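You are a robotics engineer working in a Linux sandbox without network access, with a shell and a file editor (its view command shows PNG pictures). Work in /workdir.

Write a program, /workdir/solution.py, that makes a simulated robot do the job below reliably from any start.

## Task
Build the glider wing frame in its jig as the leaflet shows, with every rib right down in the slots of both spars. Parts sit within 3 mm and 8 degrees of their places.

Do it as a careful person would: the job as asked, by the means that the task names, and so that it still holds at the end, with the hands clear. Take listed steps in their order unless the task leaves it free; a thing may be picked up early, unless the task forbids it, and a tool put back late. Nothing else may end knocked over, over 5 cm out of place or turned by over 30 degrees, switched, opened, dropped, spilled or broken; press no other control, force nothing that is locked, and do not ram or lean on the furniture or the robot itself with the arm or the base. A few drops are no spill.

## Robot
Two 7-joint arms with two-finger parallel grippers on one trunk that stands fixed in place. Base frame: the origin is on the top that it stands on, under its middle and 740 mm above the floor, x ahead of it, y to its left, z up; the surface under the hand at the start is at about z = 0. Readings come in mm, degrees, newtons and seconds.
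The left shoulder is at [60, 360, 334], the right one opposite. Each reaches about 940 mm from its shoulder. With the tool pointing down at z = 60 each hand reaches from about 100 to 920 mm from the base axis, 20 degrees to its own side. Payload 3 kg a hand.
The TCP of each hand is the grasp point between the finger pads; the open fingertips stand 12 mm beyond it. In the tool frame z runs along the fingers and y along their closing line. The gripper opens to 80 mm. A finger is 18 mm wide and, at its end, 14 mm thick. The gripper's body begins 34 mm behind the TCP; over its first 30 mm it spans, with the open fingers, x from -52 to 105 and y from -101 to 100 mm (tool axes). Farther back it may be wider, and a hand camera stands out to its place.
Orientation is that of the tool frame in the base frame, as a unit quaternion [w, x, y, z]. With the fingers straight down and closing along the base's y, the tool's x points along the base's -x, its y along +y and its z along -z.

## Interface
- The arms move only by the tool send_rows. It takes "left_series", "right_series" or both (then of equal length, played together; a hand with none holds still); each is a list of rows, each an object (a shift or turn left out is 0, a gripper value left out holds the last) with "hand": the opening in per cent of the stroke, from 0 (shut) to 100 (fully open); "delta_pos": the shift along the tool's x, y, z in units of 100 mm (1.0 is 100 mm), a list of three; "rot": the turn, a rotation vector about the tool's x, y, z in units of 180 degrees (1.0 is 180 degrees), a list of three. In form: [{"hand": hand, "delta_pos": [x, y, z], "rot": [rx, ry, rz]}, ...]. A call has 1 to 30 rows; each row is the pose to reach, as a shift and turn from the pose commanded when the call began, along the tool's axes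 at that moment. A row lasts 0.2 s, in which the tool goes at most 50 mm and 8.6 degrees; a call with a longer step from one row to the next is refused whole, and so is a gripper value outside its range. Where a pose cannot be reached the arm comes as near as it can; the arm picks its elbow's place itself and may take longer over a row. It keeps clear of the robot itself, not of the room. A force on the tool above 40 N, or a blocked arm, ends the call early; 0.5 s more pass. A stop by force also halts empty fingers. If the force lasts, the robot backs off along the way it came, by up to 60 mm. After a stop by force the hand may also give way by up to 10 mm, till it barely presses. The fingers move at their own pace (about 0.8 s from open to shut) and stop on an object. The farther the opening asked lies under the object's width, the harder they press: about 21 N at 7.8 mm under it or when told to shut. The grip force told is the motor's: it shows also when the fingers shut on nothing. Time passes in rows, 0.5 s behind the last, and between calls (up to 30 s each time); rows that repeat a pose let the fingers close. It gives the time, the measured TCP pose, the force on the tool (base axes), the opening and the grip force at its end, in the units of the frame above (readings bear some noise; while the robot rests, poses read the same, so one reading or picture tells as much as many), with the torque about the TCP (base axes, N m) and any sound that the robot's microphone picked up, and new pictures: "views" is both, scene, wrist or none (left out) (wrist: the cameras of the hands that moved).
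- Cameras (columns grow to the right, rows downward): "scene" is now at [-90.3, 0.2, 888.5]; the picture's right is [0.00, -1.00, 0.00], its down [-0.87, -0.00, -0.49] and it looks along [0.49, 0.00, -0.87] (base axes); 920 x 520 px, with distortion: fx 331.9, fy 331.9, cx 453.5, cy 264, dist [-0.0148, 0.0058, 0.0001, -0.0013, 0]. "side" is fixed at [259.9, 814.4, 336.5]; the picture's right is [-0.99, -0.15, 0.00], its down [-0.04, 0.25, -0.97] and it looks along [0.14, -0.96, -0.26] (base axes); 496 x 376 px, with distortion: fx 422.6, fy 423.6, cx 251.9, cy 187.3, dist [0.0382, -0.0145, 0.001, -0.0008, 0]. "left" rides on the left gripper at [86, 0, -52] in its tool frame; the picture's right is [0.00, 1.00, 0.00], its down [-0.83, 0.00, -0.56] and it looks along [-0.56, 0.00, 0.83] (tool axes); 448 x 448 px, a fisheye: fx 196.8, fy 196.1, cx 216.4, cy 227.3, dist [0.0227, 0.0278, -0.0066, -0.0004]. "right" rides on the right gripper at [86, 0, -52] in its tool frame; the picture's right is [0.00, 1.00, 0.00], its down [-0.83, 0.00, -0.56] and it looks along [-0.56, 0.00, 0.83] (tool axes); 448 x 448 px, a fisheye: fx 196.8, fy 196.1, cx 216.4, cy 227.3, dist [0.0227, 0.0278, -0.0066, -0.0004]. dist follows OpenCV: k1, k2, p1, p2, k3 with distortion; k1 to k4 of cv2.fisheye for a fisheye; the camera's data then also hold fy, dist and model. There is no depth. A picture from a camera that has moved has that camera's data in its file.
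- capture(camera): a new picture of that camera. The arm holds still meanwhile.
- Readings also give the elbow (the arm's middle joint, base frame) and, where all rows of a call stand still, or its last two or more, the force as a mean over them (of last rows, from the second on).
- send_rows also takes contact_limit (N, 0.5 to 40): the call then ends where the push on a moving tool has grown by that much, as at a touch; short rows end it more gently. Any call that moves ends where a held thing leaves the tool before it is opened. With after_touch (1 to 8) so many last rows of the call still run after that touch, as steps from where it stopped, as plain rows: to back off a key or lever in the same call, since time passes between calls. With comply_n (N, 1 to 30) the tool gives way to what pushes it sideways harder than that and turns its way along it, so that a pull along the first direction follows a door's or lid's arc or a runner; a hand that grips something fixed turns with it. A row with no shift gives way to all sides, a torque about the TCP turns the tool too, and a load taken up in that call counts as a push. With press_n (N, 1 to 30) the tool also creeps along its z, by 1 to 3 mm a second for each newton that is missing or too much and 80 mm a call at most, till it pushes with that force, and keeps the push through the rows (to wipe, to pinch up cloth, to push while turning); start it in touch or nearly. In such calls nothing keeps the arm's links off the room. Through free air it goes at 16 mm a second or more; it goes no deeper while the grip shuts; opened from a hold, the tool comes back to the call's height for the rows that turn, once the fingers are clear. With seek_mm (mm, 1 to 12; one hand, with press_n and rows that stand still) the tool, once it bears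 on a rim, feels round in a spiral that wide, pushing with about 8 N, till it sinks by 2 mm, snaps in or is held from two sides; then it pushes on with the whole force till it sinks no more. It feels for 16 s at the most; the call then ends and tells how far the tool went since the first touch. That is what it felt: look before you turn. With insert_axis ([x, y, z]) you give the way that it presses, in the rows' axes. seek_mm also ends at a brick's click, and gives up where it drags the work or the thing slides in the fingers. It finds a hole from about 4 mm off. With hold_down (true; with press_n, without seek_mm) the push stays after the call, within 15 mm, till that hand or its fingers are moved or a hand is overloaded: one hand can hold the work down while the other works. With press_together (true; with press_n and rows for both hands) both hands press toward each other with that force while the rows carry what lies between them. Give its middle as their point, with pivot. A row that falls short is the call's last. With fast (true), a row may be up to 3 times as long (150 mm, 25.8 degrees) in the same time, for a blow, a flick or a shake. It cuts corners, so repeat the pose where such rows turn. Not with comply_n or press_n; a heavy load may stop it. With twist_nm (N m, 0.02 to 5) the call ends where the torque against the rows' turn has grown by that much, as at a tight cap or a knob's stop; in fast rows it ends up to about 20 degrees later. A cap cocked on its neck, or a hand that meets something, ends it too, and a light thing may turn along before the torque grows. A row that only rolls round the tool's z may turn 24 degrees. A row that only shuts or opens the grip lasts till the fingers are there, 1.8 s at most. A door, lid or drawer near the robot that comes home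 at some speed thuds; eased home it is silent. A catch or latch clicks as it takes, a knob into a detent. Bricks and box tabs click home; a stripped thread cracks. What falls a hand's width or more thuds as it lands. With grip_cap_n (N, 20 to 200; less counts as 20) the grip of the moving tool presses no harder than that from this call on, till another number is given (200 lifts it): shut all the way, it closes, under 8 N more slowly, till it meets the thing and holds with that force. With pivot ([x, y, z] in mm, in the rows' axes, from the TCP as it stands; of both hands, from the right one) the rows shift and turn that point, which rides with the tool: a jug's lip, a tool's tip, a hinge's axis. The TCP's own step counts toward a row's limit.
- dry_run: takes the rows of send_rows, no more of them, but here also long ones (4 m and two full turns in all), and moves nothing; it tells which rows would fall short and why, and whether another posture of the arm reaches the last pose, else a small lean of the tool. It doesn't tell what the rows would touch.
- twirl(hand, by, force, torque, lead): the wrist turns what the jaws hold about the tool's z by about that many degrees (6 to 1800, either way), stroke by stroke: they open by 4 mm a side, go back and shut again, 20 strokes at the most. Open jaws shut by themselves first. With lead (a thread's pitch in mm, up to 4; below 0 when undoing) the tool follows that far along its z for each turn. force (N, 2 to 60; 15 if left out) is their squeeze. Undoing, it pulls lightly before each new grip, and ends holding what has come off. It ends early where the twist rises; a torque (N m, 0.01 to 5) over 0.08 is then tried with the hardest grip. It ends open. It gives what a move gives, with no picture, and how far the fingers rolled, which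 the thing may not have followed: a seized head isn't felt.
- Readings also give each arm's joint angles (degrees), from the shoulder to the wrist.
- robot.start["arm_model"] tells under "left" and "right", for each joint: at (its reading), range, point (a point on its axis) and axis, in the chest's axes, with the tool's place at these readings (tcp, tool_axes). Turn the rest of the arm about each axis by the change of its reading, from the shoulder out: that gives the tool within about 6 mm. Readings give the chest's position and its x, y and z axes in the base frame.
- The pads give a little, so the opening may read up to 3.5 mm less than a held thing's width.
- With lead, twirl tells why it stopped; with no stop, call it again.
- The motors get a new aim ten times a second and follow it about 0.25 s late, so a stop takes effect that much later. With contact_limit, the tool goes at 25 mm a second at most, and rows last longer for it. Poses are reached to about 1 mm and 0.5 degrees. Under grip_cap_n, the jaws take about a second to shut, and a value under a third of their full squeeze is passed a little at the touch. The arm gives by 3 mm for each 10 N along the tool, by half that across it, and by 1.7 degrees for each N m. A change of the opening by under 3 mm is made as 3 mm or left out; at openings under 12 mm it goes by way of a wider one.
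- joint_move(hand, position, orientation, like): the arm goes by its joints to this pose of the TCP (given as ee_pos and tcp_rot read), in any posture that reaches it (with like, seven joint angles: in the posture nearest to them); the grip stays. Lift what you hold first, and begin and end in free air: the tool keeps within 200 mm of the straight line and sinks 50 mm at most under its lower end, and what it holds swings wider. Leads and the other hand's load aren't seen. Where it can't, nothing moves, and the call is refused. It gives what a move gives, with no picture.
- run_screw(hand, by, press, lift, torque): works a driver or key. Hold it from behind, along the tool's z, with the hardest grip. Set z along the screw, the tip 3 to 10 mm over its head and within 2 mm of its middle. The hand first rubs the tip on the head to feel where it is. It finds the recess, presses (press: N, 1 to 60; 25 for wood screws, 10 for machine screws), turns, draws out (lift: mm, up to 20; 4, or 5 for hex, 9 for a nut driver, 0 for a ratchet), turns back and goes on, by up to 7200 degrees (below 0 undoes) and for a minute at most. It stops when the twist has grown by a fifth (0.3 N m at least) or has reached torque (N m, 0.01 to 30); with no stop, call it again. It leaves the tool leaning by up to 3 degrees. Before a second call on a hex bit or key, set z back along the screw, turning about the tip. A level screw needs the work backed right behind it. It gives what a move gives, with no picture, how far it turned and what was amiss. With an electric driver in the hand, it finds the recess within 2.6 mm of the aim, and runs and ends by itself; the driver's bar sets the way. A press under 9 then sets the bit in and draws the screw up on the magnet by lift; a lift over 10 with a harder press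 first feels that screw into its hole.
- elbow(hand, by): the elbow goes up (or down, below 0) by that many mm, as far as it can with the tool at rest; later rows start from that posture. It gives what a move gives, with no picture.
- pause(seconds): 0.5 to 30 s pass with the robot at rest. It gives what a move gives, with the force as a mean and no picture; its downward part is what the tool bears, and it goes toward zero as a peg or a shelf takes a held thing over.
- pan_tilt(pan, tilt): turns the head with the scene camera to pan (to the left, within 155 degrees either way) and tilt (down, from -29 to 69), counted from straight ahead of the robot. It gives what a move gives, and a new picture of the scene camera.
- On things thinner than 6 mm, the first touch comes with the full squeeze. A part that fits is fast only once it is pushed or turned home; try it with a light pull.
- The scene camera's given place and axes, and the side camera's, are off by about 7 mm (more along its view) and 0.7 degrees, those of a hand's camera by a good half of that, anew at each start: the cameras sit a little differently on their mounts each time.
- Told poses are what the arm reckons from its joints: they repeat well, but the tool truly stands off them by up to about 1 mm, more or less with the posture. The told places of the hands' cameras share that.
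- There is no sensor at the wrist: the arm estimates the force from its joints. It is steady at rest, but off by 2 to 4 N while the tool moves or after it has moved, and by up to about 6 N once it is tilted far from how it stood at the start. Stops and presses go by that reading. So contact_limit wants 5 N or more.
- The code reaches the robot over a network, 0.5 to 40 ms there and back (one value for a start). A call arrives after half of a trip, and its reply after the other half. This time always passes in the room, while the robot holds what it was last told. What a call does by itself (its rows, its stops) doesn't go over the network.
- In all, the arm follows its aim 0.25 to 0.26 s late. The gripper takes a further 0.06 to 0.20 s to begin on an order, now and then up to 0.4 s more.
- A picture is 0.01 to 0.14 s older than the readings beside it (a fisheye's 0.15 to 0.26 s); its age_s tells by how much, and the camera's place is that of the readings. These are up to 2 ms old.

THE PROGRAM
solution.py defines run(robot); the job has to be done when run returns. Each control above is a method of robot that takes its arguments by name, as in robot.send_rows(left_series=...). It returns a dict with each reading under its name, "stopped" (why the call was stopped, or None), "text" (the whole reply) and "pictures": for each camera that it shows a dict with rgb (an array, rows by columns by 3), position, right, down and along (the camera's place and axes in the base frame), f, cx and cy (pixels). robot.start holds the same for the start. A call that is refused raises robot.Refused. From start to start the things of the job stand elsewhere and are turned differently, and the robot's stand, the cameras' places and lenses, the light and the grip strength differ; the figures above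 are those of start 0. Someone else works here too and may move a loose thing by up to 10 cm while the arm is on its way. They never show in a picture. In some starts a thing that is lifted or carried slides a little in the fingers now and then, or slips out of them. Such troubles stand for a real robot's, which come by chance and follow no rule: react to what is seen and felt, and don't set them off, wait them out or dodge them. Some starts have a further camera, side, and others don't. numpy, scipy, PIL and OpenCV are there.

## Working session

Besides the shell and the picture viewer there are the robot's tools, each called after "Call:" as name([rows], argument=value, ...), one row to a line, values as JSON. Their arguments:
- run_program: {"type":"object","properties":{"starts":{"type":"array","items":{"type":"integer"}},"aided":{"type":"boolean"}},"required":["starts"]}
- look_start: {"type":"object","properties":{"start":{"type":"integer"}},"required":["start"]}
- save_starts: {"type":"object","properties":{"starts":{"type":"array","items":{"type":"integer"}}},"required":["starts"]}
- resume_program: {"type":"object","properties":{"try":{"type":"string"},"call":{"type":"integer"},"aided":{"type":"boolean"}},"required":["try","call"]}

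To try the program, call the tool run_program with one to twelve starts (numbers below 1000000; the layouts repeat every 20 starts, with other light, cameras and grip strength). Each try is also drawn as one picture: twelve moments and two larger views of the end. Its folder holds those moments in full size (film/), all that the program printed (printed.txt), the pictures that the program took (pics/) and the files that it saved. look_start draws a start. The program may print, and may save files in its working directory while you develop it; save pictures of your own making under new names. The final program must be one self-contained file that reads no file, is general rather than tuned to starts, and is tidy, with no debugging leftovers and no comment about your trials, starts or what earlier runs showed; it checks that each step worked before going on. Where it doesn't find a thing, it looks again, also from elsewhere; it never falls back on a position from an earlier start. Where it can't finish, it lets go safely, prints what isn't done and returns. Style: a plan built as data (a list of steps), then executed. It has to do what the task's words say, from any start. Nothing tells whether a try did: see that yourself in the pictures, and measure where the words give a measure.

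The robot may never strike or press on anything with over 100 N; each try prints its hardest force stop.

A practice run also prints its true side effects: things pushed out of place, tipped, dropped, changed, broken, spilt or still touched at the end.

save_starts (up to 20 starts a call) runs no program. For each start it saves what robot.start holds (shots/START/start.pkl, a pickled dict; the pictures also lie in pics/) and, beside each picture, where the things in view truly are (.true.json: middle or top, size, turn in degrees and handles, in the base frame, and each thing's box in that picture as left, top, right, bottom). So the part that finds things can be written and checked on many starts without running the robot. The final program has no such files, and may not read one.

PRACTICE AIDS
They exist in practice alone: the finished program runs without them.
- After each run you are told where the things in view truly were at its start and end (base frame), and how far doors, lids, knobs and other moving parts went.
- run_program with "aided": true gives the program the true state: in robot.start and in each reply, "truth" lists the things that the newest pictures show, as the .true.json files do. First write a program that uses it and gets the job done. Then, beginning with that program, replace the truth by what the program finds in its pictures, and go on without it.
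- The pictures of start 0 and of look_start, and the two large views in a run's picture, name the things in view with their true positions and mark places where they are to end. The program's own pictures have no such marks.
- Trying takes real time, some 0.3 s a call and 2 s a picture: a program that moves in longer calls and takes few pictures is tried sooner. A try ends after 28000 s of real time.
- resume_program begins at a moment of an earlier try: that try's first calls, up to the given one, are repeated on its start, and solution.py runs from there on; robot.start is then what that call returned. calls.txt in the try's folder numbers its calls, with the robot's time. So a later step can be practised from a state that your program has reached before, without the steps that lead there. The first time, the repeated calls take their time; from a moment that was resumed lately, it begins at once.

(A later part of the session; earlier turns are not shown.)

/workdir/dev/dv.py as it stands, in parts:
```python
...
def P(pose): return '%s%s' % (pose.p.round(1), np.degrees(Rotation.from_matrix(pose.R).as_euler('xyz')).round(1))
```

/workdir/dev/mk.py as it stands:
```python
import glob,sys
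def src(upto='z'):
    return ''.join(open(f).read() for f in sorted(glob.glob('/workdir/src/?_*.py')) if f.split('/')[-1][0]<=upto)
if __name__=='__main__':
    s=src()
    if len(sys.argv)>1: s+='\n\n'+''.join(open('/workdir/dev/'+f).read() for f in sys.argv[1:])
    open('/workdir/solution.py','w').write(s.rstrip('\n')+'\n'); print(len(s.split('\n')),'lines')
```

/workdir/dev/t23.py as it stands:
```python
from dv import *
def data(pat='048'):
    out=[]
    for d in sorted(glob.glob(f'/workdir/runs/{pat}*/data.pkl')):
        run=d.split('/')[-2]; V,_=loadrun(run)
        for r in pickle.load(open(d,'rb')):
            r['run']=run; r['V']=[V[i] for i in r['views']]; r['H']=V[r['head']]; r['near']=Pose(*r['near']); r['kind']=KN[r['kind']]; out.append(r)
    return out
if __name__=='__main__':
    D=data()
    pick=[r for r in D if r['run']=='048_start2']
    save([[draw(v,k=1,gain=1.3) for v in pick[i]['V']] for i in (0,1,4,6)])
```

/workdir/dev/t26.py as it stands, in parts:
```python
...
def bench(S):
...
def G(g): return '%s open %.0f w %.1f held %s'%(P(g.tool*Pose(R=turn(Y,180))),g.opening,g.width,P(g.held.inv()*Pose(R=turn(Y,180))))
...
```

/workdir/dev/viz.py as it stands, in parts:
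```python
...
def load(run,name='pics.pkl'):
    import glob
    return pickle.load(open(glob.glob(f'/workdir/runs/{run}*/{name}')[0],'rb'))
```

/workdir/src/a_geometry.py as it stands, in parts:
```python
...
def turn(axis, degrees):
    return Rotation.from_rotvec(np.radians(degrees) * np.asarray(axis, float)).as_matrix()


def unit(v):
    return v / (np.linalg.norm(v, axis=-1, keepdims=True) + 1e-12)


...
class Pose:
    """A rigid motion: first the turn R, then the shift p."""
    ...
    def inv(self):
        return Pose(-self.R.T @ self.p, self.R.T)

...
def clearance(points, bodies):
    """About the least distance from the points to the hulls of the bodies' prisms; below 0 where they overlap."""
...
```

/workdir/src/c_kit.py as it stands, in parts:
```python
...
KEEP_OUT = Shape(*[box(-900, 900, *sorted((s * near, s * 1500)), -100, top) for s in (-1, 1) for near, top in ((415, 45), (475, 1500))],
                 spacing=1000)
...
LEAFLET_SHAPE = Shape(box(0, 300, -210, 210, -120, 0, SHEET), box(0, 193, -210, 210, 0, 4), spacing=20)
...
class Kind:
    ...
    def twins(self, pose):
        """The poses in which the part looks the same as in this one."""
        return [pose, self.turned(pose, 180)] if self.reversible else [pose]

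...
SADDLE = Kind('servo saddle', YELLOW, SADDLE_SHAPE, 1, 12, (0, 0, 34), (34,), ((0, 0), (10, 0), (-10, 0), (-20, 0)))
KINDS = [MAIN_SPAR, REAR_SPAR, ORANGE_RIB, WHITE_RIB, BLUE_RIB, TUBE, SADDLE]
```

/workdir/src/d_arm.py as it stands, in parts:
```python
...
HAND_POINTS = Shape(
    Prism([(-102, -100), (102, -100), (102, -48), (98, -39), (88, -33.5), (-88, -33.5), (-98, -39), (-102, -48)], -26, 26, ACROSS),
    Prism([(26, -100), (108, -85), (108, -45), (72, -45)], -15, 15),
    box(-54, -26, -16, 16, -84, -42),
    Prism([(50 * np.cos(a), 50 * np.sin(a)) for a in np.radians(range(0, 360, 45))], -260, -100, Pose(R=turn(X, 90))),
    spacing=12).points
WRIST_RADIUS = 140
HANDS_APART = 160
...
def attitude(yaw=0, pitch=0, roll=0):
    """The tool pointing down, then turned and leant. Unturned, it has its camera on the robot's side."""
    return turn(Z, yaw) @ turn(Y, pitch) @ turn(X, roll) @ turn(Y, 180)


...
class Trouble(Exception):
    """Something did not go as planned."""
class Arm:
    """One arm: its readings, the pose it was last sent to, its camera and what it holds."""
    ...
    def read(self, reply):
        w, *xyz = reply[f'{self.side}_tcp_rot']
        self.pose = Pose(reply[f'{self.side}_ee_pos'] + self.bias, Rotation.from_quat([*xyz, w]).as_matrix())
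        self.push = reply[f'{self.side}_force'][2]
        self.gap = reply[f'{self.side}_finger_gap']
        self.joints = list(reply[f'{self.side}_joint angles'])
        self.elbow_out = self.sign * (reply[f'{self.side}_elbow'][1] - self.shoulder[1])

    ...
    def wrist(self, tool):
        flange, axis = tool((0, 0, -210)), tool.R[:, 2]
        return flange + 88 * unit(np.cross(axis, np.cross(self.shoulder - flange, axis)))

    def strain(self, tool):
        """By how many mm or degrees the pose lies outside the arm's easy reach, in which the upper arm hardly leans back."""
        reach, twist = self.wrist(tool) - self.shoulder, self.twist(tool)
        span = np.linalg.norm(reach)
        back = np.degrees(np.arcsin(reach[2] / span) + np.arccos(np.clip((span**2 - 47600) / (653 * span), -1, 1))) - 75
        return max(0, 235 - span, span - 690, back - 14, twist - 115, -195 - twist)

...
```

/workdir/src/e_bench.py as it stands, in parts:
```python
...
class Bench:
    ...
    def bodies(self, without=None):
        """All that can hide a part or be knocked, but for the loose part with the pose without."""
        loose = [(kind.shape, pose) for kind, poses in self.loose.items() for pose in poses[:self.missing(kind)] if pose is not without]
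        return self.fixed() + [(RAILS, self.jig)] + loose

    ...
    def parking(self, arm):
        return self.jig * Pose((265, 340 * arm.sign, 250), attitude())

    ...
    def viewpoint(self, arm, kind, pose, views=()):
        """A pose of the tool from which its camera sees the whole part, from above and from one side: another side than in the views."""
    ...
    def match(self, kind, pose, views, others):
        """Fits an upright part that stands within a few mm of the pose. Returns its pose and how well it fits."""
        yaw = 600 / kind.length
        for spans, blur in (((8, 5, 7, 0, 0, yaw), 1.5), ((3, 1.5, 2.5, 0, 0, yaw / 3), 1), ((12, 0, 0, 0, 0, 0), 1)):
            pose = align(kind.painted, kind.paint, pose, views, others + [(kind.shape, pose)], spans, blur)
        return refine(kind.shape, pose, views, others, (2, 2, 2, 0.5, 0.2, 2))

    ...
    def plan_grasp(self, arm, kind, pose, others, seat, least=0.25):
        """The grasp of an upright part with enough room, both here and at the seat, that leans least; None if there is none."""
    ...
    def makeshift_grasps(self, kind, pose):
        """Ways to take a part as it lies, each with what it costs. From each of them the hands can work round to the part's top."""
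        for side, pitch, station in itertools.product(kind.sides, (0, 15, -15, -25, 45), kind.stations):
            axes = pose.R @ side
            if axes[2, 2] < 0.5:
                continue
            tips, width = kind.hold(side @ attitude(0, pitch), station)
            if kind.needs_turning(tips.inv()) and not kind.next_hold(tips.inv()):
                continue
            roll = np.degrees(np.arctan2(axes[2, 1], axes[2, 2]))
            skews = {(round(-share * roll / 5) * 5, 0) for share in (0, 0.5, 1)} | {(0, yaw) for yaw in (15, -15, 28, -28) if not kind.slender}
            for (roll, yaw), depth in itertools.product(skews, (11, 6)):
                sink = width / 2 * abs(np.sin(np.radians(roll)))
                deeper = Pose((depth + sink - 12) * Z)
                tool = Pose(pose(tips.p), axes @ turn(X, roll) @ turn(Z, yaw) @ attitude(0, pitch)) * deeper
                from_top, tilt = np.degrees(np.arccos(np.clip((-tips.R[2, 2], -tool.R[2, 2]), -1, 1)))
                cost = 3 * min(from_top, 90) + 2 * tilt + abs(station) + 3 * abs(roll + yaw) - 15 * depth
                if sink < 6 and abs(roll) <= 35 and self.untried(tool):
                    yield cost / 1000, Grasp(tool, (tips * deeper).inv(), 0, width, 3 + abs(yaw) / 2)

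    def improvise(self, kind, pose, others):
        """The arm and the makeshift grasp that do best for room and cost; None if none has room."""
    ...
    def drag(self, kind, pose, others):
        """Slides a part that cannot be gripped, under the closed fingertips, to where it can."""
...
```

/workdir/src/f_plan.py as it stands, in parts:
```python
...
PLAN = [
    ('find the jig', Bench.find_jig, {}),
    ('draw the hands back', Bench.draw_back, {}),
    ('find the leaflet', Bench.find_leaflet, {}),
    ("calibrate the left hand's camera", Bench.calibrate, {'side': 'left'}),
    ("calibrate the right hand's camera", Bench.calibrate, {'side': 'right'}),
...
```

```bash
cd /workdir/dev; cat > t36.py <<'E'
from t26 import bench
from dv import *
import re,ast
res=[];err=[]
def wrist2(arm,tool,side=60,up=250):
    flange,axis=tool((0,0,-207)),tool.R[:,2]
    elbow=(arm.shoulder+flange)/2+(0,-side*arm.sign,up)
    return flange+88*unit(np.cross(axis,np.cross(elbow-flange,axis)))
for d in sorted(glob.glob('/workdir/runs/0[45]*/dev.pkl')):
    run=d.split('/')[-2]
    if run[:3]<'043': continue
    D=pickle.load(open(d,'rb')); S=[s for s in D['states'].values() if s['leaflet']]
    if not S: continue
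    b=bench(S[-1]); log=open(d[:-7]+'log.txt').read()
    for l in open(d[:-7]+'trace.txt'):
        m=re.match(r'(\d+) (\w+) ([\d.]+) (\[.*?\]) (\[.*?\]) elbow (\[.*?\]) (\[.*?\])',l)
        if not m: continue
        n,h=int(m[1]),m[2]; p,q,e,j=[np.array(ast.literal_eval(m[i])) for i in (4,5,6,7)]
        if p[0]<440: continue
        tool=Pose(p,Rotation.from_quat([*q[1:],q[0]]).as_matrix()); arm=getattr(b,h)
        t=tool((88*np.cos(np.radians(j[6])),-88*np.sin(np.radians(j[6])),-207))
        W=[t,arm.wrist(tool),wrist2(arm,tool)]; c=[round(clearance([w],[(LEAFLET_SHAPE,b.leaflet)])) for w in W]
        if p[0]>560: err.append([np.linalg.norm(w-t) for w in (W[1],W[2],wrist2(arm,tool,30),wrist2(arm,tool,0),wrist2(arm,tool,30,180))])
        if c[0]<165: res.append((c,run,n,h,p.round().tolist(),j.round().tolist(),'LEANT' if re.search(r'call %d .*leant'%n,log) else ''))
seen=set()
for r in sorted(res):
    if (r[1],r[3],r[2]//15) in seen and not r[-1]: continue
    seen.add((r[1],r[3],r[2]//15)); print(r)
    if len(seen)>20: break
print(np.percentile(err,[50,90,99],axis=0))
E
python t36.py
```

```text
([101, 164, 149], '051_start32', 401, 'left', [751.0, 292.0, 109.0], [-5.0, 42.0, 13.0, 92.0, -12.0, 47.0, -122.0], '')
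([102, 164, 149], '051_start32', 407, 'left', [751.0, 291.0, 109.0], [-5.0, 42.0, 13.0, 92.0, -12.0, 48.0, -122.0], '')
([102, 172, 154], '043_start26', 75, 'left', [772.0, 247.0, 82.0], [2.0, 57.0, 7.0, 66.0, 1.0, 69.0, 32.0], '')
([103, 173, 154], '043_start26', 74, 'left', [772.0, 247.0, 82.0], [2.0, 57.0, 7.0, 66.0, 1.0, 69.0, 32.0], '')
([107, 107, 93], '043_start24', 75, 'right', [781.0, -367.0, 107.0], [-2.0, 46.0, 1.0, 84.0, -1.0, 50.0, -90.0], 'LEANT')
([108, 137, 111], '043_start25', 667, 'right', [674.0, -342.0, 33.0], [11.0, 43.0, -14.0, 101.0, 35.0, 52.0, -144.0], '')
([109, 212, 197], '051_start32', 387, 'left', [660.0, 302.0, 119.0], [12.0, 27.0, -7.0, 116.0, 5.0, 38.0, -115.0], '')
([110, 139, 113], '043_start25', 666, 'right', [674.0, -343.0, 33.0], [10.0, 43.0, -14.0, 101.0, 35.0, 52.0, -144.0], 'LEANT')
([110, 154, 123], '051_start24', 716, 'right', [676.0, -325.0, 20.0], [22.0, 44.0, -24.0, 107.0, 66.0, 45.0, -129.0], 'LEANT')
([114, 246, 233], '051_start24', 237, 'left', [592.0, 294.0, 122.0], [-20.0, 20.0, 26.0, 130.0, -16.0, 33.0, -98.0], '')
([118, 151, 122], '051_start30', 661, 'right', [673.0, -319.0, 20.0], [9.0, 40.0, -6.0, 112.0, 40.0, 27.0, -99.0], '')
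([127, 143, 129], '043_start23', 631, 'right', [651.0, -337.0, 34.0], [19.0, 37.0, -16.0, 116.0, 19.0, 29.0, -89.0], '')
([129, 158, 143], '043_start24', 73, 'left', [746.0, 286.0, 88.0], [-4.0, 52.0, 14.0, 76.0, -10.0, 68.0, 12.0], '')
([132, 184, 150], '051_start28', 699, 'right', [620.0, -379.0, 21.0], [1.0, 34.0, -2.0, 123.0, 74.0, 21.0, -119.0], '')
([133, 182, 148], '051_start35', 699, 'right', [637.0, -334.0, 21.0], [5.0, 36.0, -2.0, 120.0, 69.0, 22.0, -118.0], '')
([135, 155, 138], '051_start31', 723, 'right', [626.0, -335.0, 34.0], [14.0, 35.0, -13.0, 118.0, 30.0, 34.0, -132.0], '')
([135, 193, 172], '051_start24', 257, 'left', [732.0, 284.0, 127.0], [-7.0, 42.0, 14.0, 88.0, 2.0, 60.0, 48.0], '')
([136, 193, 172], '051_start24', 252, 'left', [733.0, 284.0, 128.0], [-7.0, 42.0, 13.0, 87.0, 2.0, 61.0, 48.0], '')
([141, 161, 138], '051_start32', 1101, 'right', [725.0, -393.0, 82.0], [5.0, 45.0, -13.0, 90.0, 24.0, 58.0, 37.0], '')
([142, 157, 137], '048_start13', 439, 'right', [632.0, -328.0, 34.0], [2.0, 34.0, 1.0, 120.0, 22.0, 26.0, -102.0], '')
([142, 164, 150], '051_start28', 747, 'right', [600.0, -407.0, 18.0], [17.0, 35.0, -19.0, 125.0, 28.0, 24.0, -70.0], '')
([142, 164, 151], '051_start28', 750, 'right', [599.0, -407.0, 18.0], [17.0, 35.0, -19.0, 125.0, 28.0, 24.0, -70.0], '')
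[[ 26.62  10.26  11.36  20.32  12.93]
 [151.67 154.16 154.5  153.42 152.64]
 [175.97 175.89 175.62 175.69 175.59]]
```

```bash
cd /workdir/dev; sed -i 's/-88\*np.sin(np.radians(j\[6\]))/88*arm.sign*np.sin(np.radians(j[6]))/' t36.py; python t36.py
```

```text
([107, 107, 93], '043_start24', 75, 'right', [781.0, -367.0, 107.0], [-2.0, 46.0, 1.0, 84.0, -1.0, 50.0, -90.0], 'LEANT')
([108, 137, 111], '043_start25', 667, 'right', [674.0, -342.0, 33.0], [11.0, 43.0, -14.0, 101.0, 35.0, 52.0, -144.0], '')
([110, 139, 113], '043_start25', 666, 'right', [674.0, -343.0, 33.0], [10.0, 43.0, -14.0, 101.0, 35.0, 52.0, -144.0], 'LEANT')
([110, 154, 123], '051_start24', 716, 'right', [676.0, -325.0, 20.0], [22.0, 44.0, -24.0, 107.0, 66.0, 45.0, -129.0], 'LEANT')
([118, 151, 122], '051_start30', 661, 'right', [673.0, -319.0, 20.0], [9.0, 40.0, -6.0, 112.0, 40.0, 27.0, -99.0], '')
([127, 143, 129], '043_start23', 631, 'right', [651.0, -337.0, 34.0], [19.0, 37.0, -16.0, 116.0, 19.0, 29.0, -89.0], '')
([132, 184, 150], '051_start28', 699, 'right', [620.0, -379.0, 21.0], [1.0, 34.0, -2.0, 123.0, 74.0, 21.0, -119.0], '')
([133, 182, 148], '051_start35', 699, 'right', [637.0, -334.0, 21.0], [5.0, 36.0, -2.0, 120.0, 69.0, 22.0, -118.0], '')
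([135, 155, 138], '051_start31', 723, 'right', [626.0, -335.0, 34.0], [14.0, 35.0, -13.0, 118.0, 30.0, 34.0, -132.0], '')
([141, 161, 138], '051_start32', 1101, 'right', [725.0, -393.0, 82.0], [5.0, 45.0, -13.0, 90.0, 24.0, 58.0, 37.0], '')
([142, 157, 137], '048_start13', 439, 'right', [632.0, -328.0, 34.0], [2.0, 34.0, 1.0, 120.0, 22.0, 26.0, -102.0], '')
([142, 164, 150], '051_start28', 747, 'right', [600.0, -407.0, 18.0], [17.0, 35.0, -19.0, 125.0, 28.0, 24.0, -70.0], '')
([142, 164, 151], '051_start28', 750, 'right', [599.0, -407.0, 18.0], [17.0, 35.0, -19.0, 125.0, 28.0, 24.0, -70.0], '')
([144, 170, 152], '051_start28', 779, 'right', [599.0, -406.0, 33.0], [17.0, 35.0, -22.0, 120.0, 32.0, 38.0, 16.0], '')
([144, 170, 152], '051_start28', 780, 'right', [599.0, -406.0, 33.0], [17.0, 35.0, -22.0, 120.0, 32.0, 38.0, 16.0], '')
([146, 158, 145], '043_start23', 629, 'right', [651.0, -336.0, 78.0], [20.0, 32.0, -17.0, 117.0, 16.0, 34.0, -87.0], '')
([146, 176, 154], '051_start35', 744, 'right', [598.0, -357.0, 33.0], [20.0, 37.0, -22.0, 115.0, 35.0, 50.0, -163.0], '')
([148, 168, 145], '051_start32', 1087, 'right', [716.0, -399.0, 82.0], [4.0, 43.0, -12.0, 92.0, 23.0, 57.0, 36.0], '')
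([148, 176, 150], '048_start13', 458, 'right', [710.0, -384.0, 88.0], [10.0, 40.0, -16.0, 100.0, 32.0, 50.0, 57.0], '')
([149, 166, 144], '048_start5', 481, 'right', [795.0, -403.0, 70.0], [1.0, 56.0, -10.0, 72.0, 26.0, 59.0, 61.0], '')
([150, 158, 136], '043_start24', 71, 'left', [856.0, 237.0, 122.0], [6.0, 60.0, 1.0, 58.0, 13.0, 55.0, 115.0], '')
([151, 155, 142], '051_start32', 449, 'right', [736.0, -399.0, 141.0], [1.0, 35.0, -5.0, 97.0, 4.0, 48.0, -119.0], '')
[[20.14 10.14 10.15 14.14 11.11]
 [66.84 29.17 32.33 40.18 42.9 ]
 [91.78 36.9  52.09 68.11 54.77]]
```

```bash
cd /workdir/dev; cat > t37.py <<'E'
from t26 import bench
from dv import *
import re,ast
def wrist2(arm,tool,side=60,up=250):
    flange,axis=tool((0,0,-207)),tool.R[:,2]
    elbow=(arm.shoulder+flange)/2+(0,-side*arm.sign,up)
    return flange+88*unit(np.cross(axis,np.cross(elbow-flange,axis)))
old=Arm.wrist; res=[];N=0
for d in sorted(glob.glob('/workdir/runs/0[45]*/dev.pkl')):
    run=d.split('/')[-2]
    if run[:3]<'049': continue
    D=pickle.load(open(d,'rb')); S=[s for s in D['states'].values() if s['leaflet']]
    b=bench(S[-1])
    for l in open(d[:-7]+'trace.txt'):
        m=re.match(r'(\d+) (\w+) ([\d.]+) (\[.*?\]) (\[.*?\]) elbow (\[.*?\]) (\[.*?\])',l)
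        if not m: continue
        n,h=int(m[1]),m[2]; p,q,e,j=[np.array(ast.literal_eval(m[i])) for i in (4,5,6,7)]
        tool=Pose(p,Rotation.from_quat([*q[1:],q[0]]).as_matrix()); arm=getattr(b,h); N+=1
        Arm.wrist=old; a=arm.strain(tool); Arm.wrist=wrist2; c=arm.strain(tool)
        if c>a+0.5: res.append((round(c,1),round(a,1),run,n,h,p.round().tolist(),j.round().tolist()))
print(N,len(res)); seen=set()
for r in sorted(res,reverse=True):
    if (r[2],r[3]//15) in seen: continue
    seen.add((r[2],r[3]//15)); print(r)
    if len(seen)>20: break
E
python t37.py
```

```text
12914 1
(np.float64(2.8), np.float64(2.3), '049_start0', 616, 'right', [406.0, -164.0, 204.0], [17.0, -18.0, 14.0, 163.0, -56.0, 22.0, 26.0])
```

```bash
cd /workdir; python - <<'E'
p='/workdir/src/d_arm.py'; s=open(p).read()
def rep(old,new):
    global s
    assert s.count(old)==1,old; s=s.replace(old,new)
rep("""        flange, axis = tool((0, 0, -210)), tool.R[:, 2]
        return flange + 88 * unit(np.cross(axis, np.cross(self.shoulder - flange, axis)))
""","""        \"\"\"About where the forearm ends in this pose.\"\"\"
        flange, axis = tool((0, 0, -207)), tool.R[:, 2]
        elbow = (self.shoulder + flange) / 2 + (0, -60 * self.sign, 250)
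        return flange + 88 * unit(np.cross(axis, np.cross(elbow - flange, axis)))
""")
rep("WRIST_RADIUS = 140","WRIST_RADIUS = 128")
open(p,'w').write(s)
E
ls shots | head -30 | tr '\n' ' '; ls shots/0 shots/0/pics; cd dev; cat > t38.py <<'E'
# can the saddle be taken in each layout?
from t26 import bench,G
from dv import *
import json,time
D=pickle.load(open('/workdir/runs/051_start35/dev.pkl','rb')); S=[s for s in D['states'].values() if s['name'].startswith('servo')][0]
part,of=map(int,(sys.argv[1] if len(sys.argv)>1 else '0/1').split('/'))
for n in range(part,20,of):
    T={}
    for f in glob.glob(f'/workdir/shots/{n}/pics/*.true.json')+glob.glob(f'/workdir/shots/{n}/*.true.json'):
        for t in json.load(open(f)): T[t['name']]=t
    if 'servo saddle' not in T: print(n,'not seen'); continue
    b=bench(S); b.jig=Pose((255,-105 if n in(2,8,14) else -55,9)); L=T['leaflet']
    R=turn(Z,L['yaw']+90); b.leaflet=Pose(np.r_[L['centre'][:2],0]-R@(88,0,0),R)
    for a in b.arms: a.aim=a.pose=b.parking(a)
    t=T['servo saddle']; pose=Pose((*t['centre'][:2],0),turn(Z,t['yaw']+90)); b.loose={k:[] for k in KINDS}; others=b.bodies(); seat=PLAN[-2][2]['seat']; t0=time.time()
    g=b.plan_grasp(b.right,SADDLE,pose,others,seat); c=None if g else b.improvise(SADDLE,pose,others)
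    b.right.gap=34
    try: v=P(b.viewpoint(b.right,SADDLE,pose)*Pose(R=turn(Y,180)))
    except Trouble: v=None
    print(n,b.leaflet.inv()(pose.p).round(),t['yaw'],'direct' if g else c and G(c[1]),'view',v,'%.1fs'%(time.time()-t0),flush=True)
E
python t38.py
```

```text
0 1 10 11 12 13 14 15 16 17 18 19 2 3 4 5 6 7 8 9 shots/0:
pics
start.pkl

shots/0/pics:
000_left.json
000_left.png
000_left.true.json
000_right.json
000_right.png
000_right.true.json
000_scene.json
000_scene.png
000_scene.true.json
000_side.json
000_side.png
000_side.true.jsonTraceback (most recent call last):
  File "/workdir/dev/t38.py", line 10, in <module>
    for t in json.load(open(f)): T[t['name']]=t
                                   ~^^^^^^^^
TypeError: string indices must be integers, not 'str'
```

```bash
cd /workdir/dev; head -c 700 ../shots/0/pics/000_scene.true.json; echo; python - <<'E'
import json
d=json.load(open('/workdir/shots/0/pics/000_scene.true.json')); print(d.keys())
for k,v in d.items():
    if isinstance(v,list):
        for t in v:
            if 'saddle' in t['name'] or 'leaflet' in t['name']: print(t)
E
```

```text
{"time_s": 0.0, "things": [{"name": "main spar", "centre": [521.0, -55.0, 20.0], "size": [340.0, 5.0, 20.0], "yaw": -90.0, "tilt": 0, "foot_top_z": [10.0, 30.0], "box": [414, 230, 521, 235]}, {"name": "rear spar", "centre": [485.0, -55.0, 17.0], "size": [340.0, 5.0, 14.0], "yaw": -90.0, "tilt": 0, "foot_top_z": [10.0, 24.0], "box": [414, 241, 522, 245]}, {"name": "wing rib", "centre": [367.0, 290.0, 22.0], "size": [6.0, 160.0, 27.0], "yaw": -90.0, "tilt": 0, "foot_top_z": [8.0, 35.0], "box": [347, 254, 358, 301]}, {"name": "wing rib", "centre": [375.0, 245.0, 24.0], "size": [6.0, 200.0, 31.0], "yaw": -90.0, "tilt": 0, "foot_top_z": [8.0, 39.0], "box": [363, 247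, 374, 305]}, {"name": "wing ri
dict_keys(['time_s', 'things'])
{'name': 'servo saddle', 'centre': [614.0, -390.0, 20.0], 'size': [52.0, 40.0, 40.0], 'yaw': -166.0, 'tilt': 0, 'foot_top_z': [0.0, 40.0], 'box': [556, 203, 574, 220]}
{'name': 'leaflet', 'centre': [649.0, -71.0, 133.0], 'size': [420.0, 193.0, 265.0], 'yaw': -90.0, 'tilt': 0, 'foot_top_z': [0.0, 265.0], 'box': [402, 130, 549, 228]}
```

```bash
cd /workdir/dev; sed -i "s/for t in json.load(open(f)): /for t in json.load(open(f))['things']: /; s/turn(Z,t\['yaw'\]+90)/turn(Z,t['yaw'])/" t38.py; grep -h "  leaflet" ../runs/049_start0/log.txt; python t38.py
```

```text
   6.1   leaflet [540. -56.   0.][0. 0. 1.]
  51.6   leaflet [552. -70.   0.][0. 0. 0.]
0 [  53. -319.    0.] -166.0 direct view [ 536.6 -283.9   76.4][  0.  14. 149.] 0.4s
1 [  85. -292.    0.] 123.0 direct view [ 646.  -392.1   76.4][  0.  14. -12.] 0.4s
2 [  32. -364.    0.] -132.0 direct view [ 589.5 -464.2   95. ][  0.  -0. -42.] 0.4s
3 [ 106. -308.    0.] 78.0 direct view [ 616.2 -376.4   76.4][ -0.  14. -57.] 0.4s
4 [ 108. -257.    0.] 94.0 None view [ 605.8 -392.9   76.4][  0.  14. -86.] 1.0s
5 [ 115. -277.    0.] -62.0 [ 667.5 -347.8   26.2][  0. -25.  56.] open 68 w 52.0 held [ 0.  -8.2 26.2][  0. -25.  90.] view [ 688.1 -400.8   95. ][  0.   0. -17.] 1.5s
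6 [ -11. -277.    0.] 46.0 direct view [ 491.  -248.    76.4][ 0. 14. 91.] 0.4s
7 [  -8. -269.    0.] 124.0 [ 548. -330.   18.][ 0. -0. 34.] open 62 w 52.0 held [ 0.  0. 18.][  0.  -0. -90.] view [ 553.9 -323.7   95. ][ 0. -0. 34.] 0.5s
8 [  80. -280.    0.] -41.0 [ 620.  -378.6   21.7][ -0. -25.  49.] open 62 w 52.0 held [ 0.  -6.1 21.7][  0. -25.  90.] view [ 510.6 -377.3   95. ][  0.  -0. 139.] 0.8s
9 [  51. -334.    0.] -179.0 direct view [ 667.9 -402.7   95. ][ 0. -0. 46.] 0.4s
10 [ 121. -287.    0.] 159.0 [ 671.8 -322.7   21.7][  0. -25.  69.] open 62 w 52.0 held [ 0.   6.1 21.7][  0. -25. -90.] view [ 568.6 -358.9   95. ][  0.  -0. 159.] 0.8s
11 [  63. -274.    0.] -71.0 direct view [ 630.8 -395.3   95. ][  0.  -0. -26.] 0.4s
12 [  63. -315.    0.] 124.0 direct view [ 622.9 -376.7   95. ][ 0. -0. 34.] 0.4s
13 [  73. -272.    0.] 85.0 direct view [ 602.4 -371.3   76.4][ -0.  14. -50.] 0.4s
14 [  52. -311.    0.] -13.0 [ 611. -416.   18.][ 0.  0. 49.] open 76 w 52.0 held [ 0. -0. 18.][ 0. -0. 90.] view [ 663.8 -443.3   95. ][ 0. -0. 32.] 0.6s
15 [  81. -275.    0.] 147.0 [ 638.3 -332.6   20.2][  0. -15.  57.] open 62 w 52.0 held [ 0.   3.1 20.2][  0. -15. -90.] view [ 528.2 -349.1   95. ][  0.  -0. 147.] 0.6s
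16 [-113. -206.    0.] 1.0 direct view [ 490.5 -135.8   76.4][ 0. 14. 46.] 0.4s
17 [  11. -270.    0.] -18.0 [ 569. -339.   18.][  0.  -0. 100.] open 76 w 52.0 held [ 0. -0. 18.][ 0. -0. 90.] view [ 619.2 -370.8   95. ][ 0.  0. 27.] 0.6s
18 [ -20. -283.    0.] -55.0 direct view [ 543.8 -344.6   95. ][ 0. -0. 35.] 0.4s
19 [  66. -272.    0.] 13.0 [ 625.7 -231.1   20.2][  0. -15. 103.] open 62 w 52.0 held [ 0.  -3.1 20.2][  0. -15.  90.] view [ 700.5 -335.5   76.4][  0.  14. -32.] 0.6s
```

```bash
cd /workdir/dev; cat >> t38.py <<'E'
    if not g and not c:
        for way in SADDLE.twins(pose):
            for pitch in (0,10,-10,-20,20,-30):
                tool=way*Pose(SADDLE.grip,attitude(0,pitch)); a=b.right
                print('   ',P(tool*Pose(R=turn(Y,180))),'wrist %.0f hand %.0f strain %.0f'%(clearance([a.wrist(tool)],[(LEAFLET_SHAPE,b.leaflet)]),clearance(tool(HAND_POINTS),others),a.strain(tool)))
        b.loose[SADDLE]=[pose]; b.alone=lambda a:a
        def td(arm,tool,o): print('   drag',P(tool*Pose(R=turn(Y,180))),'to',b.tried[-1].p); raise Trouble('')
        b.touch_down=td
        try: b.drag(SADDLE,pose,others)
        except Trouble as e: print(e)
E
python t38.py 4/20; grep -h -A22 "STEP servo" ../runs/051_start24/log.txt | grep -v refine | cut -c1-200 | head; grep -h "  leaflet" ../runs/051_start24/log.txt
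```

```text
4 [ 108. -257.    0.] 94.0 None view [ 605.8 -392.9   76.4][  0.  14. -86.] 1.0s
    [ 674. -320.   34.][ 0. -0. 94.] wrist 104 hand -8 strain 0
    [ 674. -320.   34.][-0. 10. 94.] wrist 101 hand -22 strain 0
    [ 674. -320.   34.][  0. -10.  94.] wrist 108 hand 1 strain 0
    [ 674. -320.   34.][  0. -20.  94.] wrist 117 hand 10 strain 0
    [ 674. -320.   34.][ 0. 20. 94.] wrist 97 hand -40 strain 0
    [ 674. -320.   34.][  0. -30.  94.] wrist 132 hand 21 strain 0
    [ 674. -320.   34.][  0.  -0. -86.] wrist 104 hand -58 strain 0
    [ 674. -320.   34.][  0.  10. -86.] wrist 108 hand -51 strain 0
    [ 674. -320.   34.][  0. -10. -86.] wrist 101 hand -60 strain 0
    [ 674. -320.   34.][ -0. -20. -86.] wrist 97 hand -60 strain 0
    [ 674. -320.   34.][  0.  20. -86.] wrist 117 hand -39 strain 0
    [ 674. -320.   34.][ -0. -30. -86.] wrist 90 hand -59 strain 0
   drag [ 667.9 -318.1   54.7][  0. -28.  94.] to [ 642.91 -319.86   54.72]

1049.7 STEP servo saddle astride the rear spar call 704 cpu 134
1060.1     grasp None
1060.1     grasp None
1060.1     improvise [ 676. -320.    8.] ('right', '[ 675.9 -325.9   20.1][  0.  -25.   79.3] open 56 w 40.0 held [-5.8  0.  20.9][  0. -25.   0.]')
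1077.3    !! moved leaflet [645.0, -64.0, 133.0] -88.0 -> [647.0, -61.0, 133.0] -88.0 0
1077.3    ## call 716 None ['the right forearm leant on something, up to 4 N']
1080.9   took servo saddle gap 39.6 slip [ 0.37  0.   -0.07  0.    0.05  0.  ] call 719
1080.9     grasp None
1080.9     grasp ('[ 602.1 -353.    34. ][ 0.  -0.  45.4]', 34)
1093.5     press 598,-357 -> -1.1 | 10.7/0 7.4/0 4.7/1 2.2/1 -0.4/2 -1.1/5 -1.1/8 -1.1/11 -1.0/2 | xy [-0.02 -0.16]
   6.2   leaflet [558. -78.   0.][0. 0. 1.]
  53.6   leaflet [548. -66.   0.][0. 0. 3.]
```

```bash
cd /workdir; sed -i 's/(0, 15, -15, -25, 45), kind.stations/(0, 15, -15, -25, -30, 45), kind.stations/' src/e_bench.py; cd dev; python t38.py 4/20; python t38.py 10/20;  python t38.py 5/20; cat > t39.py <<'E'
# random saddle poses near the leaflet: direct / improvise / drag / none
from t26 import bench,G
from dv import *
from collections import Counter
D=pickle.load(open('/workdir/runs/051_start35/dev.pkl','rb')); S=[s for s in D['states'].values() if s['name'].startswith('servo')][0]
rng=np.random.default_rng(int(sys.argv[1])); C=Counter()
for n in range(100):
    b=bench(S); b.loose={k:[] for k in KINDS}; others=b.bodies(); seat=PLAN[-2][2]['seat']
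    p=np.array([rng.uniform(-20,120),-rng.uniform(257,345),0]); a=rng.uniform(0,6.3); p+=rng.uniform(30,100)*np.array([np.cos(a),np.sin(a),0])
    pose=Pose(b.leaflet(p),turn(Z,rng.uniform(0,180)))
    if clearance(pose(SADDLE.shape.points)+Z,others+[(KEEP_OUT,b.jig)])<0.5 or (p[0]>-30 and p[1]>-245): continue
    g=b.plan_grasp(b.right,SADDLE,pose,others,seat); c=None if g else b.improvise(SADDLE,pose,others); r='direct' if g else 'improvise' if c else 'none'
    if r=='none':
        b.loose[SADDLE]=[pose]; b.alone=lambda a:a
        def td(arm,tool,o): raise ValueError
        b.touch_down=td
        try: b.drag(SADDLE,pose,others)
        except ValueError: r='drag'
        except Trouble: pass
    b.right.gap=34
    try: b.viewpoint(b.right,SADDLE,pose); v=True
    except Trouble: v=False
    C[r,v]+=1
    if r in('none','drag') or not v: print(p.round(),round(pose.yaw),r,v,flush=True)
print(C)
E
(OMP_NUM_THREADS=1 python t39.py 0 > /tmp/o0 2>&1 & OMP_NUM_THREADS=1 python t39.py 1 > /tmp/o1 2>&1; wait); cat /tmp/o0 /tmp/o1
```

```text
4 [ 108. -257.    0.] 94.0 [ 673.3 -329.9   26.2][  0. -30.  66.] open 64 w 40.0 held [-10.2   0.   26.2][  0. -30.   0.] view [ 605.8 -392.9   76.4][  0.  14. -86.] 1.1s
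10 [ 121. -287.    0.] 159.0 [ 671.8 -322.7   21.7][  0. -25.  69.] open 62 w 52.0 held [ 0.   6.1 21.7][  0. -25. -90.] view [ 568.6 -358.9   95. ][  0.  -0. 159.] 0.8s
5 [ 115. -277.    0.] -62.0 [ 667.5 -347.8   26.2][  0. -25.  56.] open 68 w 52.0 held [ 0.  -8.2 26.2][  0. -25.  90.] view [ 688.1 -400.8   95. ][  0.   0. -17.] 1.7s
[ 205. -284.    0.] 148 none True
[ 153. -287.    0.] 96 none True
Counter({('direct', True): 54, ('improvise', True): 30, ('none', True): 2})
[ 153. -304.    0.] 82 drag True
[ 166. -269.    0.] 122 none True
Counter({('direct', True): 60, ('improvise', True): 14, ('drag', True): 1, ('none', True): 1})
```

```bash
cd /workdir; grep -n -A6 "left the tool" runs/051_start32/log.txt | grep -v refine | cut -c1-230; grep -h "left the tool" runs/*/log.txt | wc -l; n=$(grep "left the tool" runs/051_start32/log.txt | tail -1 | awk '{print $4}'); awk -v n=$n '$1>=n-3 && $1<=n+3' runs/051_start32/trace.txt | cut -c1-220
```

```text
145: 476.9    ## call 322 stopped in row 3 (right hand): the held thing left the tool; the commanded pose is now the measured one ['stopped in row 3 (right hand): the held thing left the tool; the commanded pose is now the measure
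146- 476.9 TROUBLE the white rib has slipped out of the fingers
147- 484.4 STEP left white rib into both spars call 327 cpu 54
--
547:1368.6    ## call 678 stopped in row 3 (left hand): the held thing left the tool; the commanded pose is now the measured one ['stopped in row 3 (left hand): the held thing left the tool; the commanded pose is now the measured 
548-1368.6 TROUBLE the blue rib has slipped out of the fingers
549-1372.3 STEP right blue rib into both spars call 680 cpu 438
--
693:1939.0    ## call 1076 stopped in row 1 (right hand): the held thing left the tool; the commanded pose is now the measured one ['stopped in row 1 (right hand): the held thing left the tool; the commanded pose is now the measur
694:1939.0 TROUBLE the right hand did not arrive (stopped in row 1 (right hand): the held thing left the tool; the commanded pose is now the measured one)
695-1944.1 STEP servo saddle astride the rear spar call 1079 cpu 490
8
2 left 3.4 [510.6, 280.4, 259.6] [0.0, 0.005, 1.0, -0.003] elbow [86.9, 353.1, 658.9] [7.2, -9.8, 2.8, 141.3, 1.0, 48.5, 8.6] [-0.2, -1.5, -0.3] 21.8
3 right 5.0 [506.9, -400.6, 258.4] [0.0, 0.0, 1.0, 0.001] elbow [79.1, -369.1, 660.1] [1.0, -11.2, -6.1, 143.0, -1.5, 48.2, -4.0] [0.5, 0.4, 0.8] 21.5
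```

```bash
cd /workdir; awk '$1>=1072 && $1<=1081' runs/051_start32/trace.txt | cut -c1-220; sed -n '686,720p' runs/051_start32/log.txt | grep -v refine| cut -c1-230
```

```text
1072 right 1934.9 [617.7, -382.2, 35.1] [0.001, 0.47, 0.883, 0.0] elbow [298.1, -349.0, 557.9] [4.9, 32.2, -6.4, 123.8, 8.3, 24.2, 48.0] [-0.9, -0.8, 2.1] 33.9
1073 right 1936.6 [617.8, -382.2, 35.2] [-0.001, 0.47, 0.883, 0.0] elbow [298.1, -349.0, 557.9] [4.9, 32.2, -6.5, 123.6, 8.3, 24.7, 48.0] [-0.8, -1.1, 1.9] 11.9
1074 right 1937.7 [617.8, -381.7, 49.9] [-0.001, 0.47, 0.883, 0.0] elbow [290.2, -348.9, 566.1] [5.3, 30.2, -6.9, 124.2, 7.9, 26.2, 48.3] [0.3, -1.9, 0.3] 11.9
1075 right 1938.7 [617.0, -382.5, 80.0] [-0.001, 0.47, 0.883, 0.0] elbow [271.9, -349.1, 581.9] [6.0, 26.0, -7.8, 125.2, 7.0, 29.4, 48.9] [0.5, -1.2, 0.0] 0.0
1076 right 1939.0 [617.3, -382.5, 79.9] [-0.001, 0.47, 0.883, 0.0] elbow [271.9, -349.1, 581.9] [6.0, 26.0, -7.8, 125.1, 7.0, 29.4, 48.9] [0.7, -1.1, 0.3] 0.0
1077 right 1940.9 [617.0, -382.9, 114.9] [-0.001, 0.47, 0.883, 0.0] elbow [252.1, -350.0, 598.1] [6.6, 21.5, -8.7, 125.7, 5.8, 33.3, 49.7] [0.1, -1.8, -0.5] 0.0
1078 right 1943.1 [522.1, -392.4, 259.3] [-0.001, -0.005, 1.0, 0.0] elbow [93.0, -367.9, 659.1] [3.1, -8.8, -7.1, 140.2, -1.4, 48.7, -3.5] [0.5, -0.9, 0.4] 0.0
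1079 right 1944.1 [522.5, -392.3, 259.2] [-0.002, -0.003, 1.0, 0.0] elbow [93.0, -377.8, 658.0] [13.9, -9.1, -17.7, 140.1, -3.7, 48.9, -1.6] [0.4, -1.0, 0.5] 0.0
1080 right 1945.9 [607.2, -381.4, 132.1] [-0.003, -0.236, 0.972, 0.001] elbow [236.0, -343.2, 607.8] [12.2, 18.4, -14.2, 127.5, 7.9, 35.2, -35.1] [-0.7, 0.2, 2.2] 33.9
1081 right 1946.6 [627.4, -379.4, 100.8] [0.001, -0.293, 0.956, -0.001] elbow [265.1, -340.9, 586.9] [10.0, 24.7, -11.6, 123.4, 9.0, 32.5, -42.3] [-1.0, -0.8, 0.6] 33.9
1918.3     grasp ('[ 616.4 -383.7   34.6][  0.   -0.  -55.6]', 34)
1930.6     grasp ('[ 617.  -383.2   34.6][  0.   -0.  -56.2]', 34)
1938.7 TROUBLE the servo saddle has slipped out of the fingers
1939.0    !! moved servo saddle [622.0, -382.0, 28.0] 126.0 -> [627.0, -376.0, 20.0] 123.0 0
1939.0    ## call 1076 stopped in row 1 (right hand): the held thing left the tool; the commanded pose is now the measured one ['stopped in row 1 (right hand): the held thing left the tool; the commanded pose is now the measured o
1939.0 TROUBLE the right hand did not arrive (stopped in row 1 (right hand): the held thing left the tool; the commanded pose is now the measured one)
1944.1 STEP servo saddle astride the rear spar call 1079 cpu 490
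1957.5     make_out v [124, 125] [(0.67, [627.0, -376.0, 8.0], 0), (0.66, [627.0, -376.0, 8.0], 0), (0.49, [625.0, -378.0, 11.0], 3), (0.48, [628.0, -377.0, 9.0], 0), (0.43, [626.0, -376.0, 10.0], 2), (0.42, [615.0, -384.0, 21.0],
1994.7     make_out v [124, 125, 126, 127] [(0.69, [627.0, -376.0, 8.0], 0), (0.47, [624.0, -378.0, 14.0], 11), (0.45, [620.0, -379.0, 19.0], 32), (0.43, [630.0, -376.0, 12.0], 7), (0.41, [615.0, -384.0, 20.0], 85), (0.4, [628.0, 
1994.7   LOCATE servo saddle near [ 617. -383.   18.] (array([ 626.9, -376.4,    7.7]), '[ 626.9 -376.4   -0.8][  0.    0.2 122.9]', 'true', ([627.0, -376.0, 20.0], 123.0, 0)) call 1102
1994.7     grasp ('[ 626.9 -376.3   33.2][  0.    9.8 -57.1]', 34)
2015.5     grasp ('[ 626.7 -376.4   33.2][  0.    9.8 -57.4]', 34)
2022.8   took servo saddle gap 11.9 slip [-0.61  0.    0.11  0.    0.01  0.  ] call 1109
2034.5   home [316.7 -55.2  43. ][ 0.   9.6 90.2] gap 11.9 call 1115
2047.2     press 317,-55 -> -1.1 | 24.1/-0 20.9/0 18.2/0 15.0/1 11.7/0 8.6/0 5.9/0 2.9/-0 0.4/-0 -1.1/8 -1.1/11 -0.4/0 | xy [0.09 0.6 ]
```

```bash
cd /workdir; python dev/mk.py log.py; python -m pyflakes solution.py 2>/dev/null | head
```

```text
1753 lines
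```

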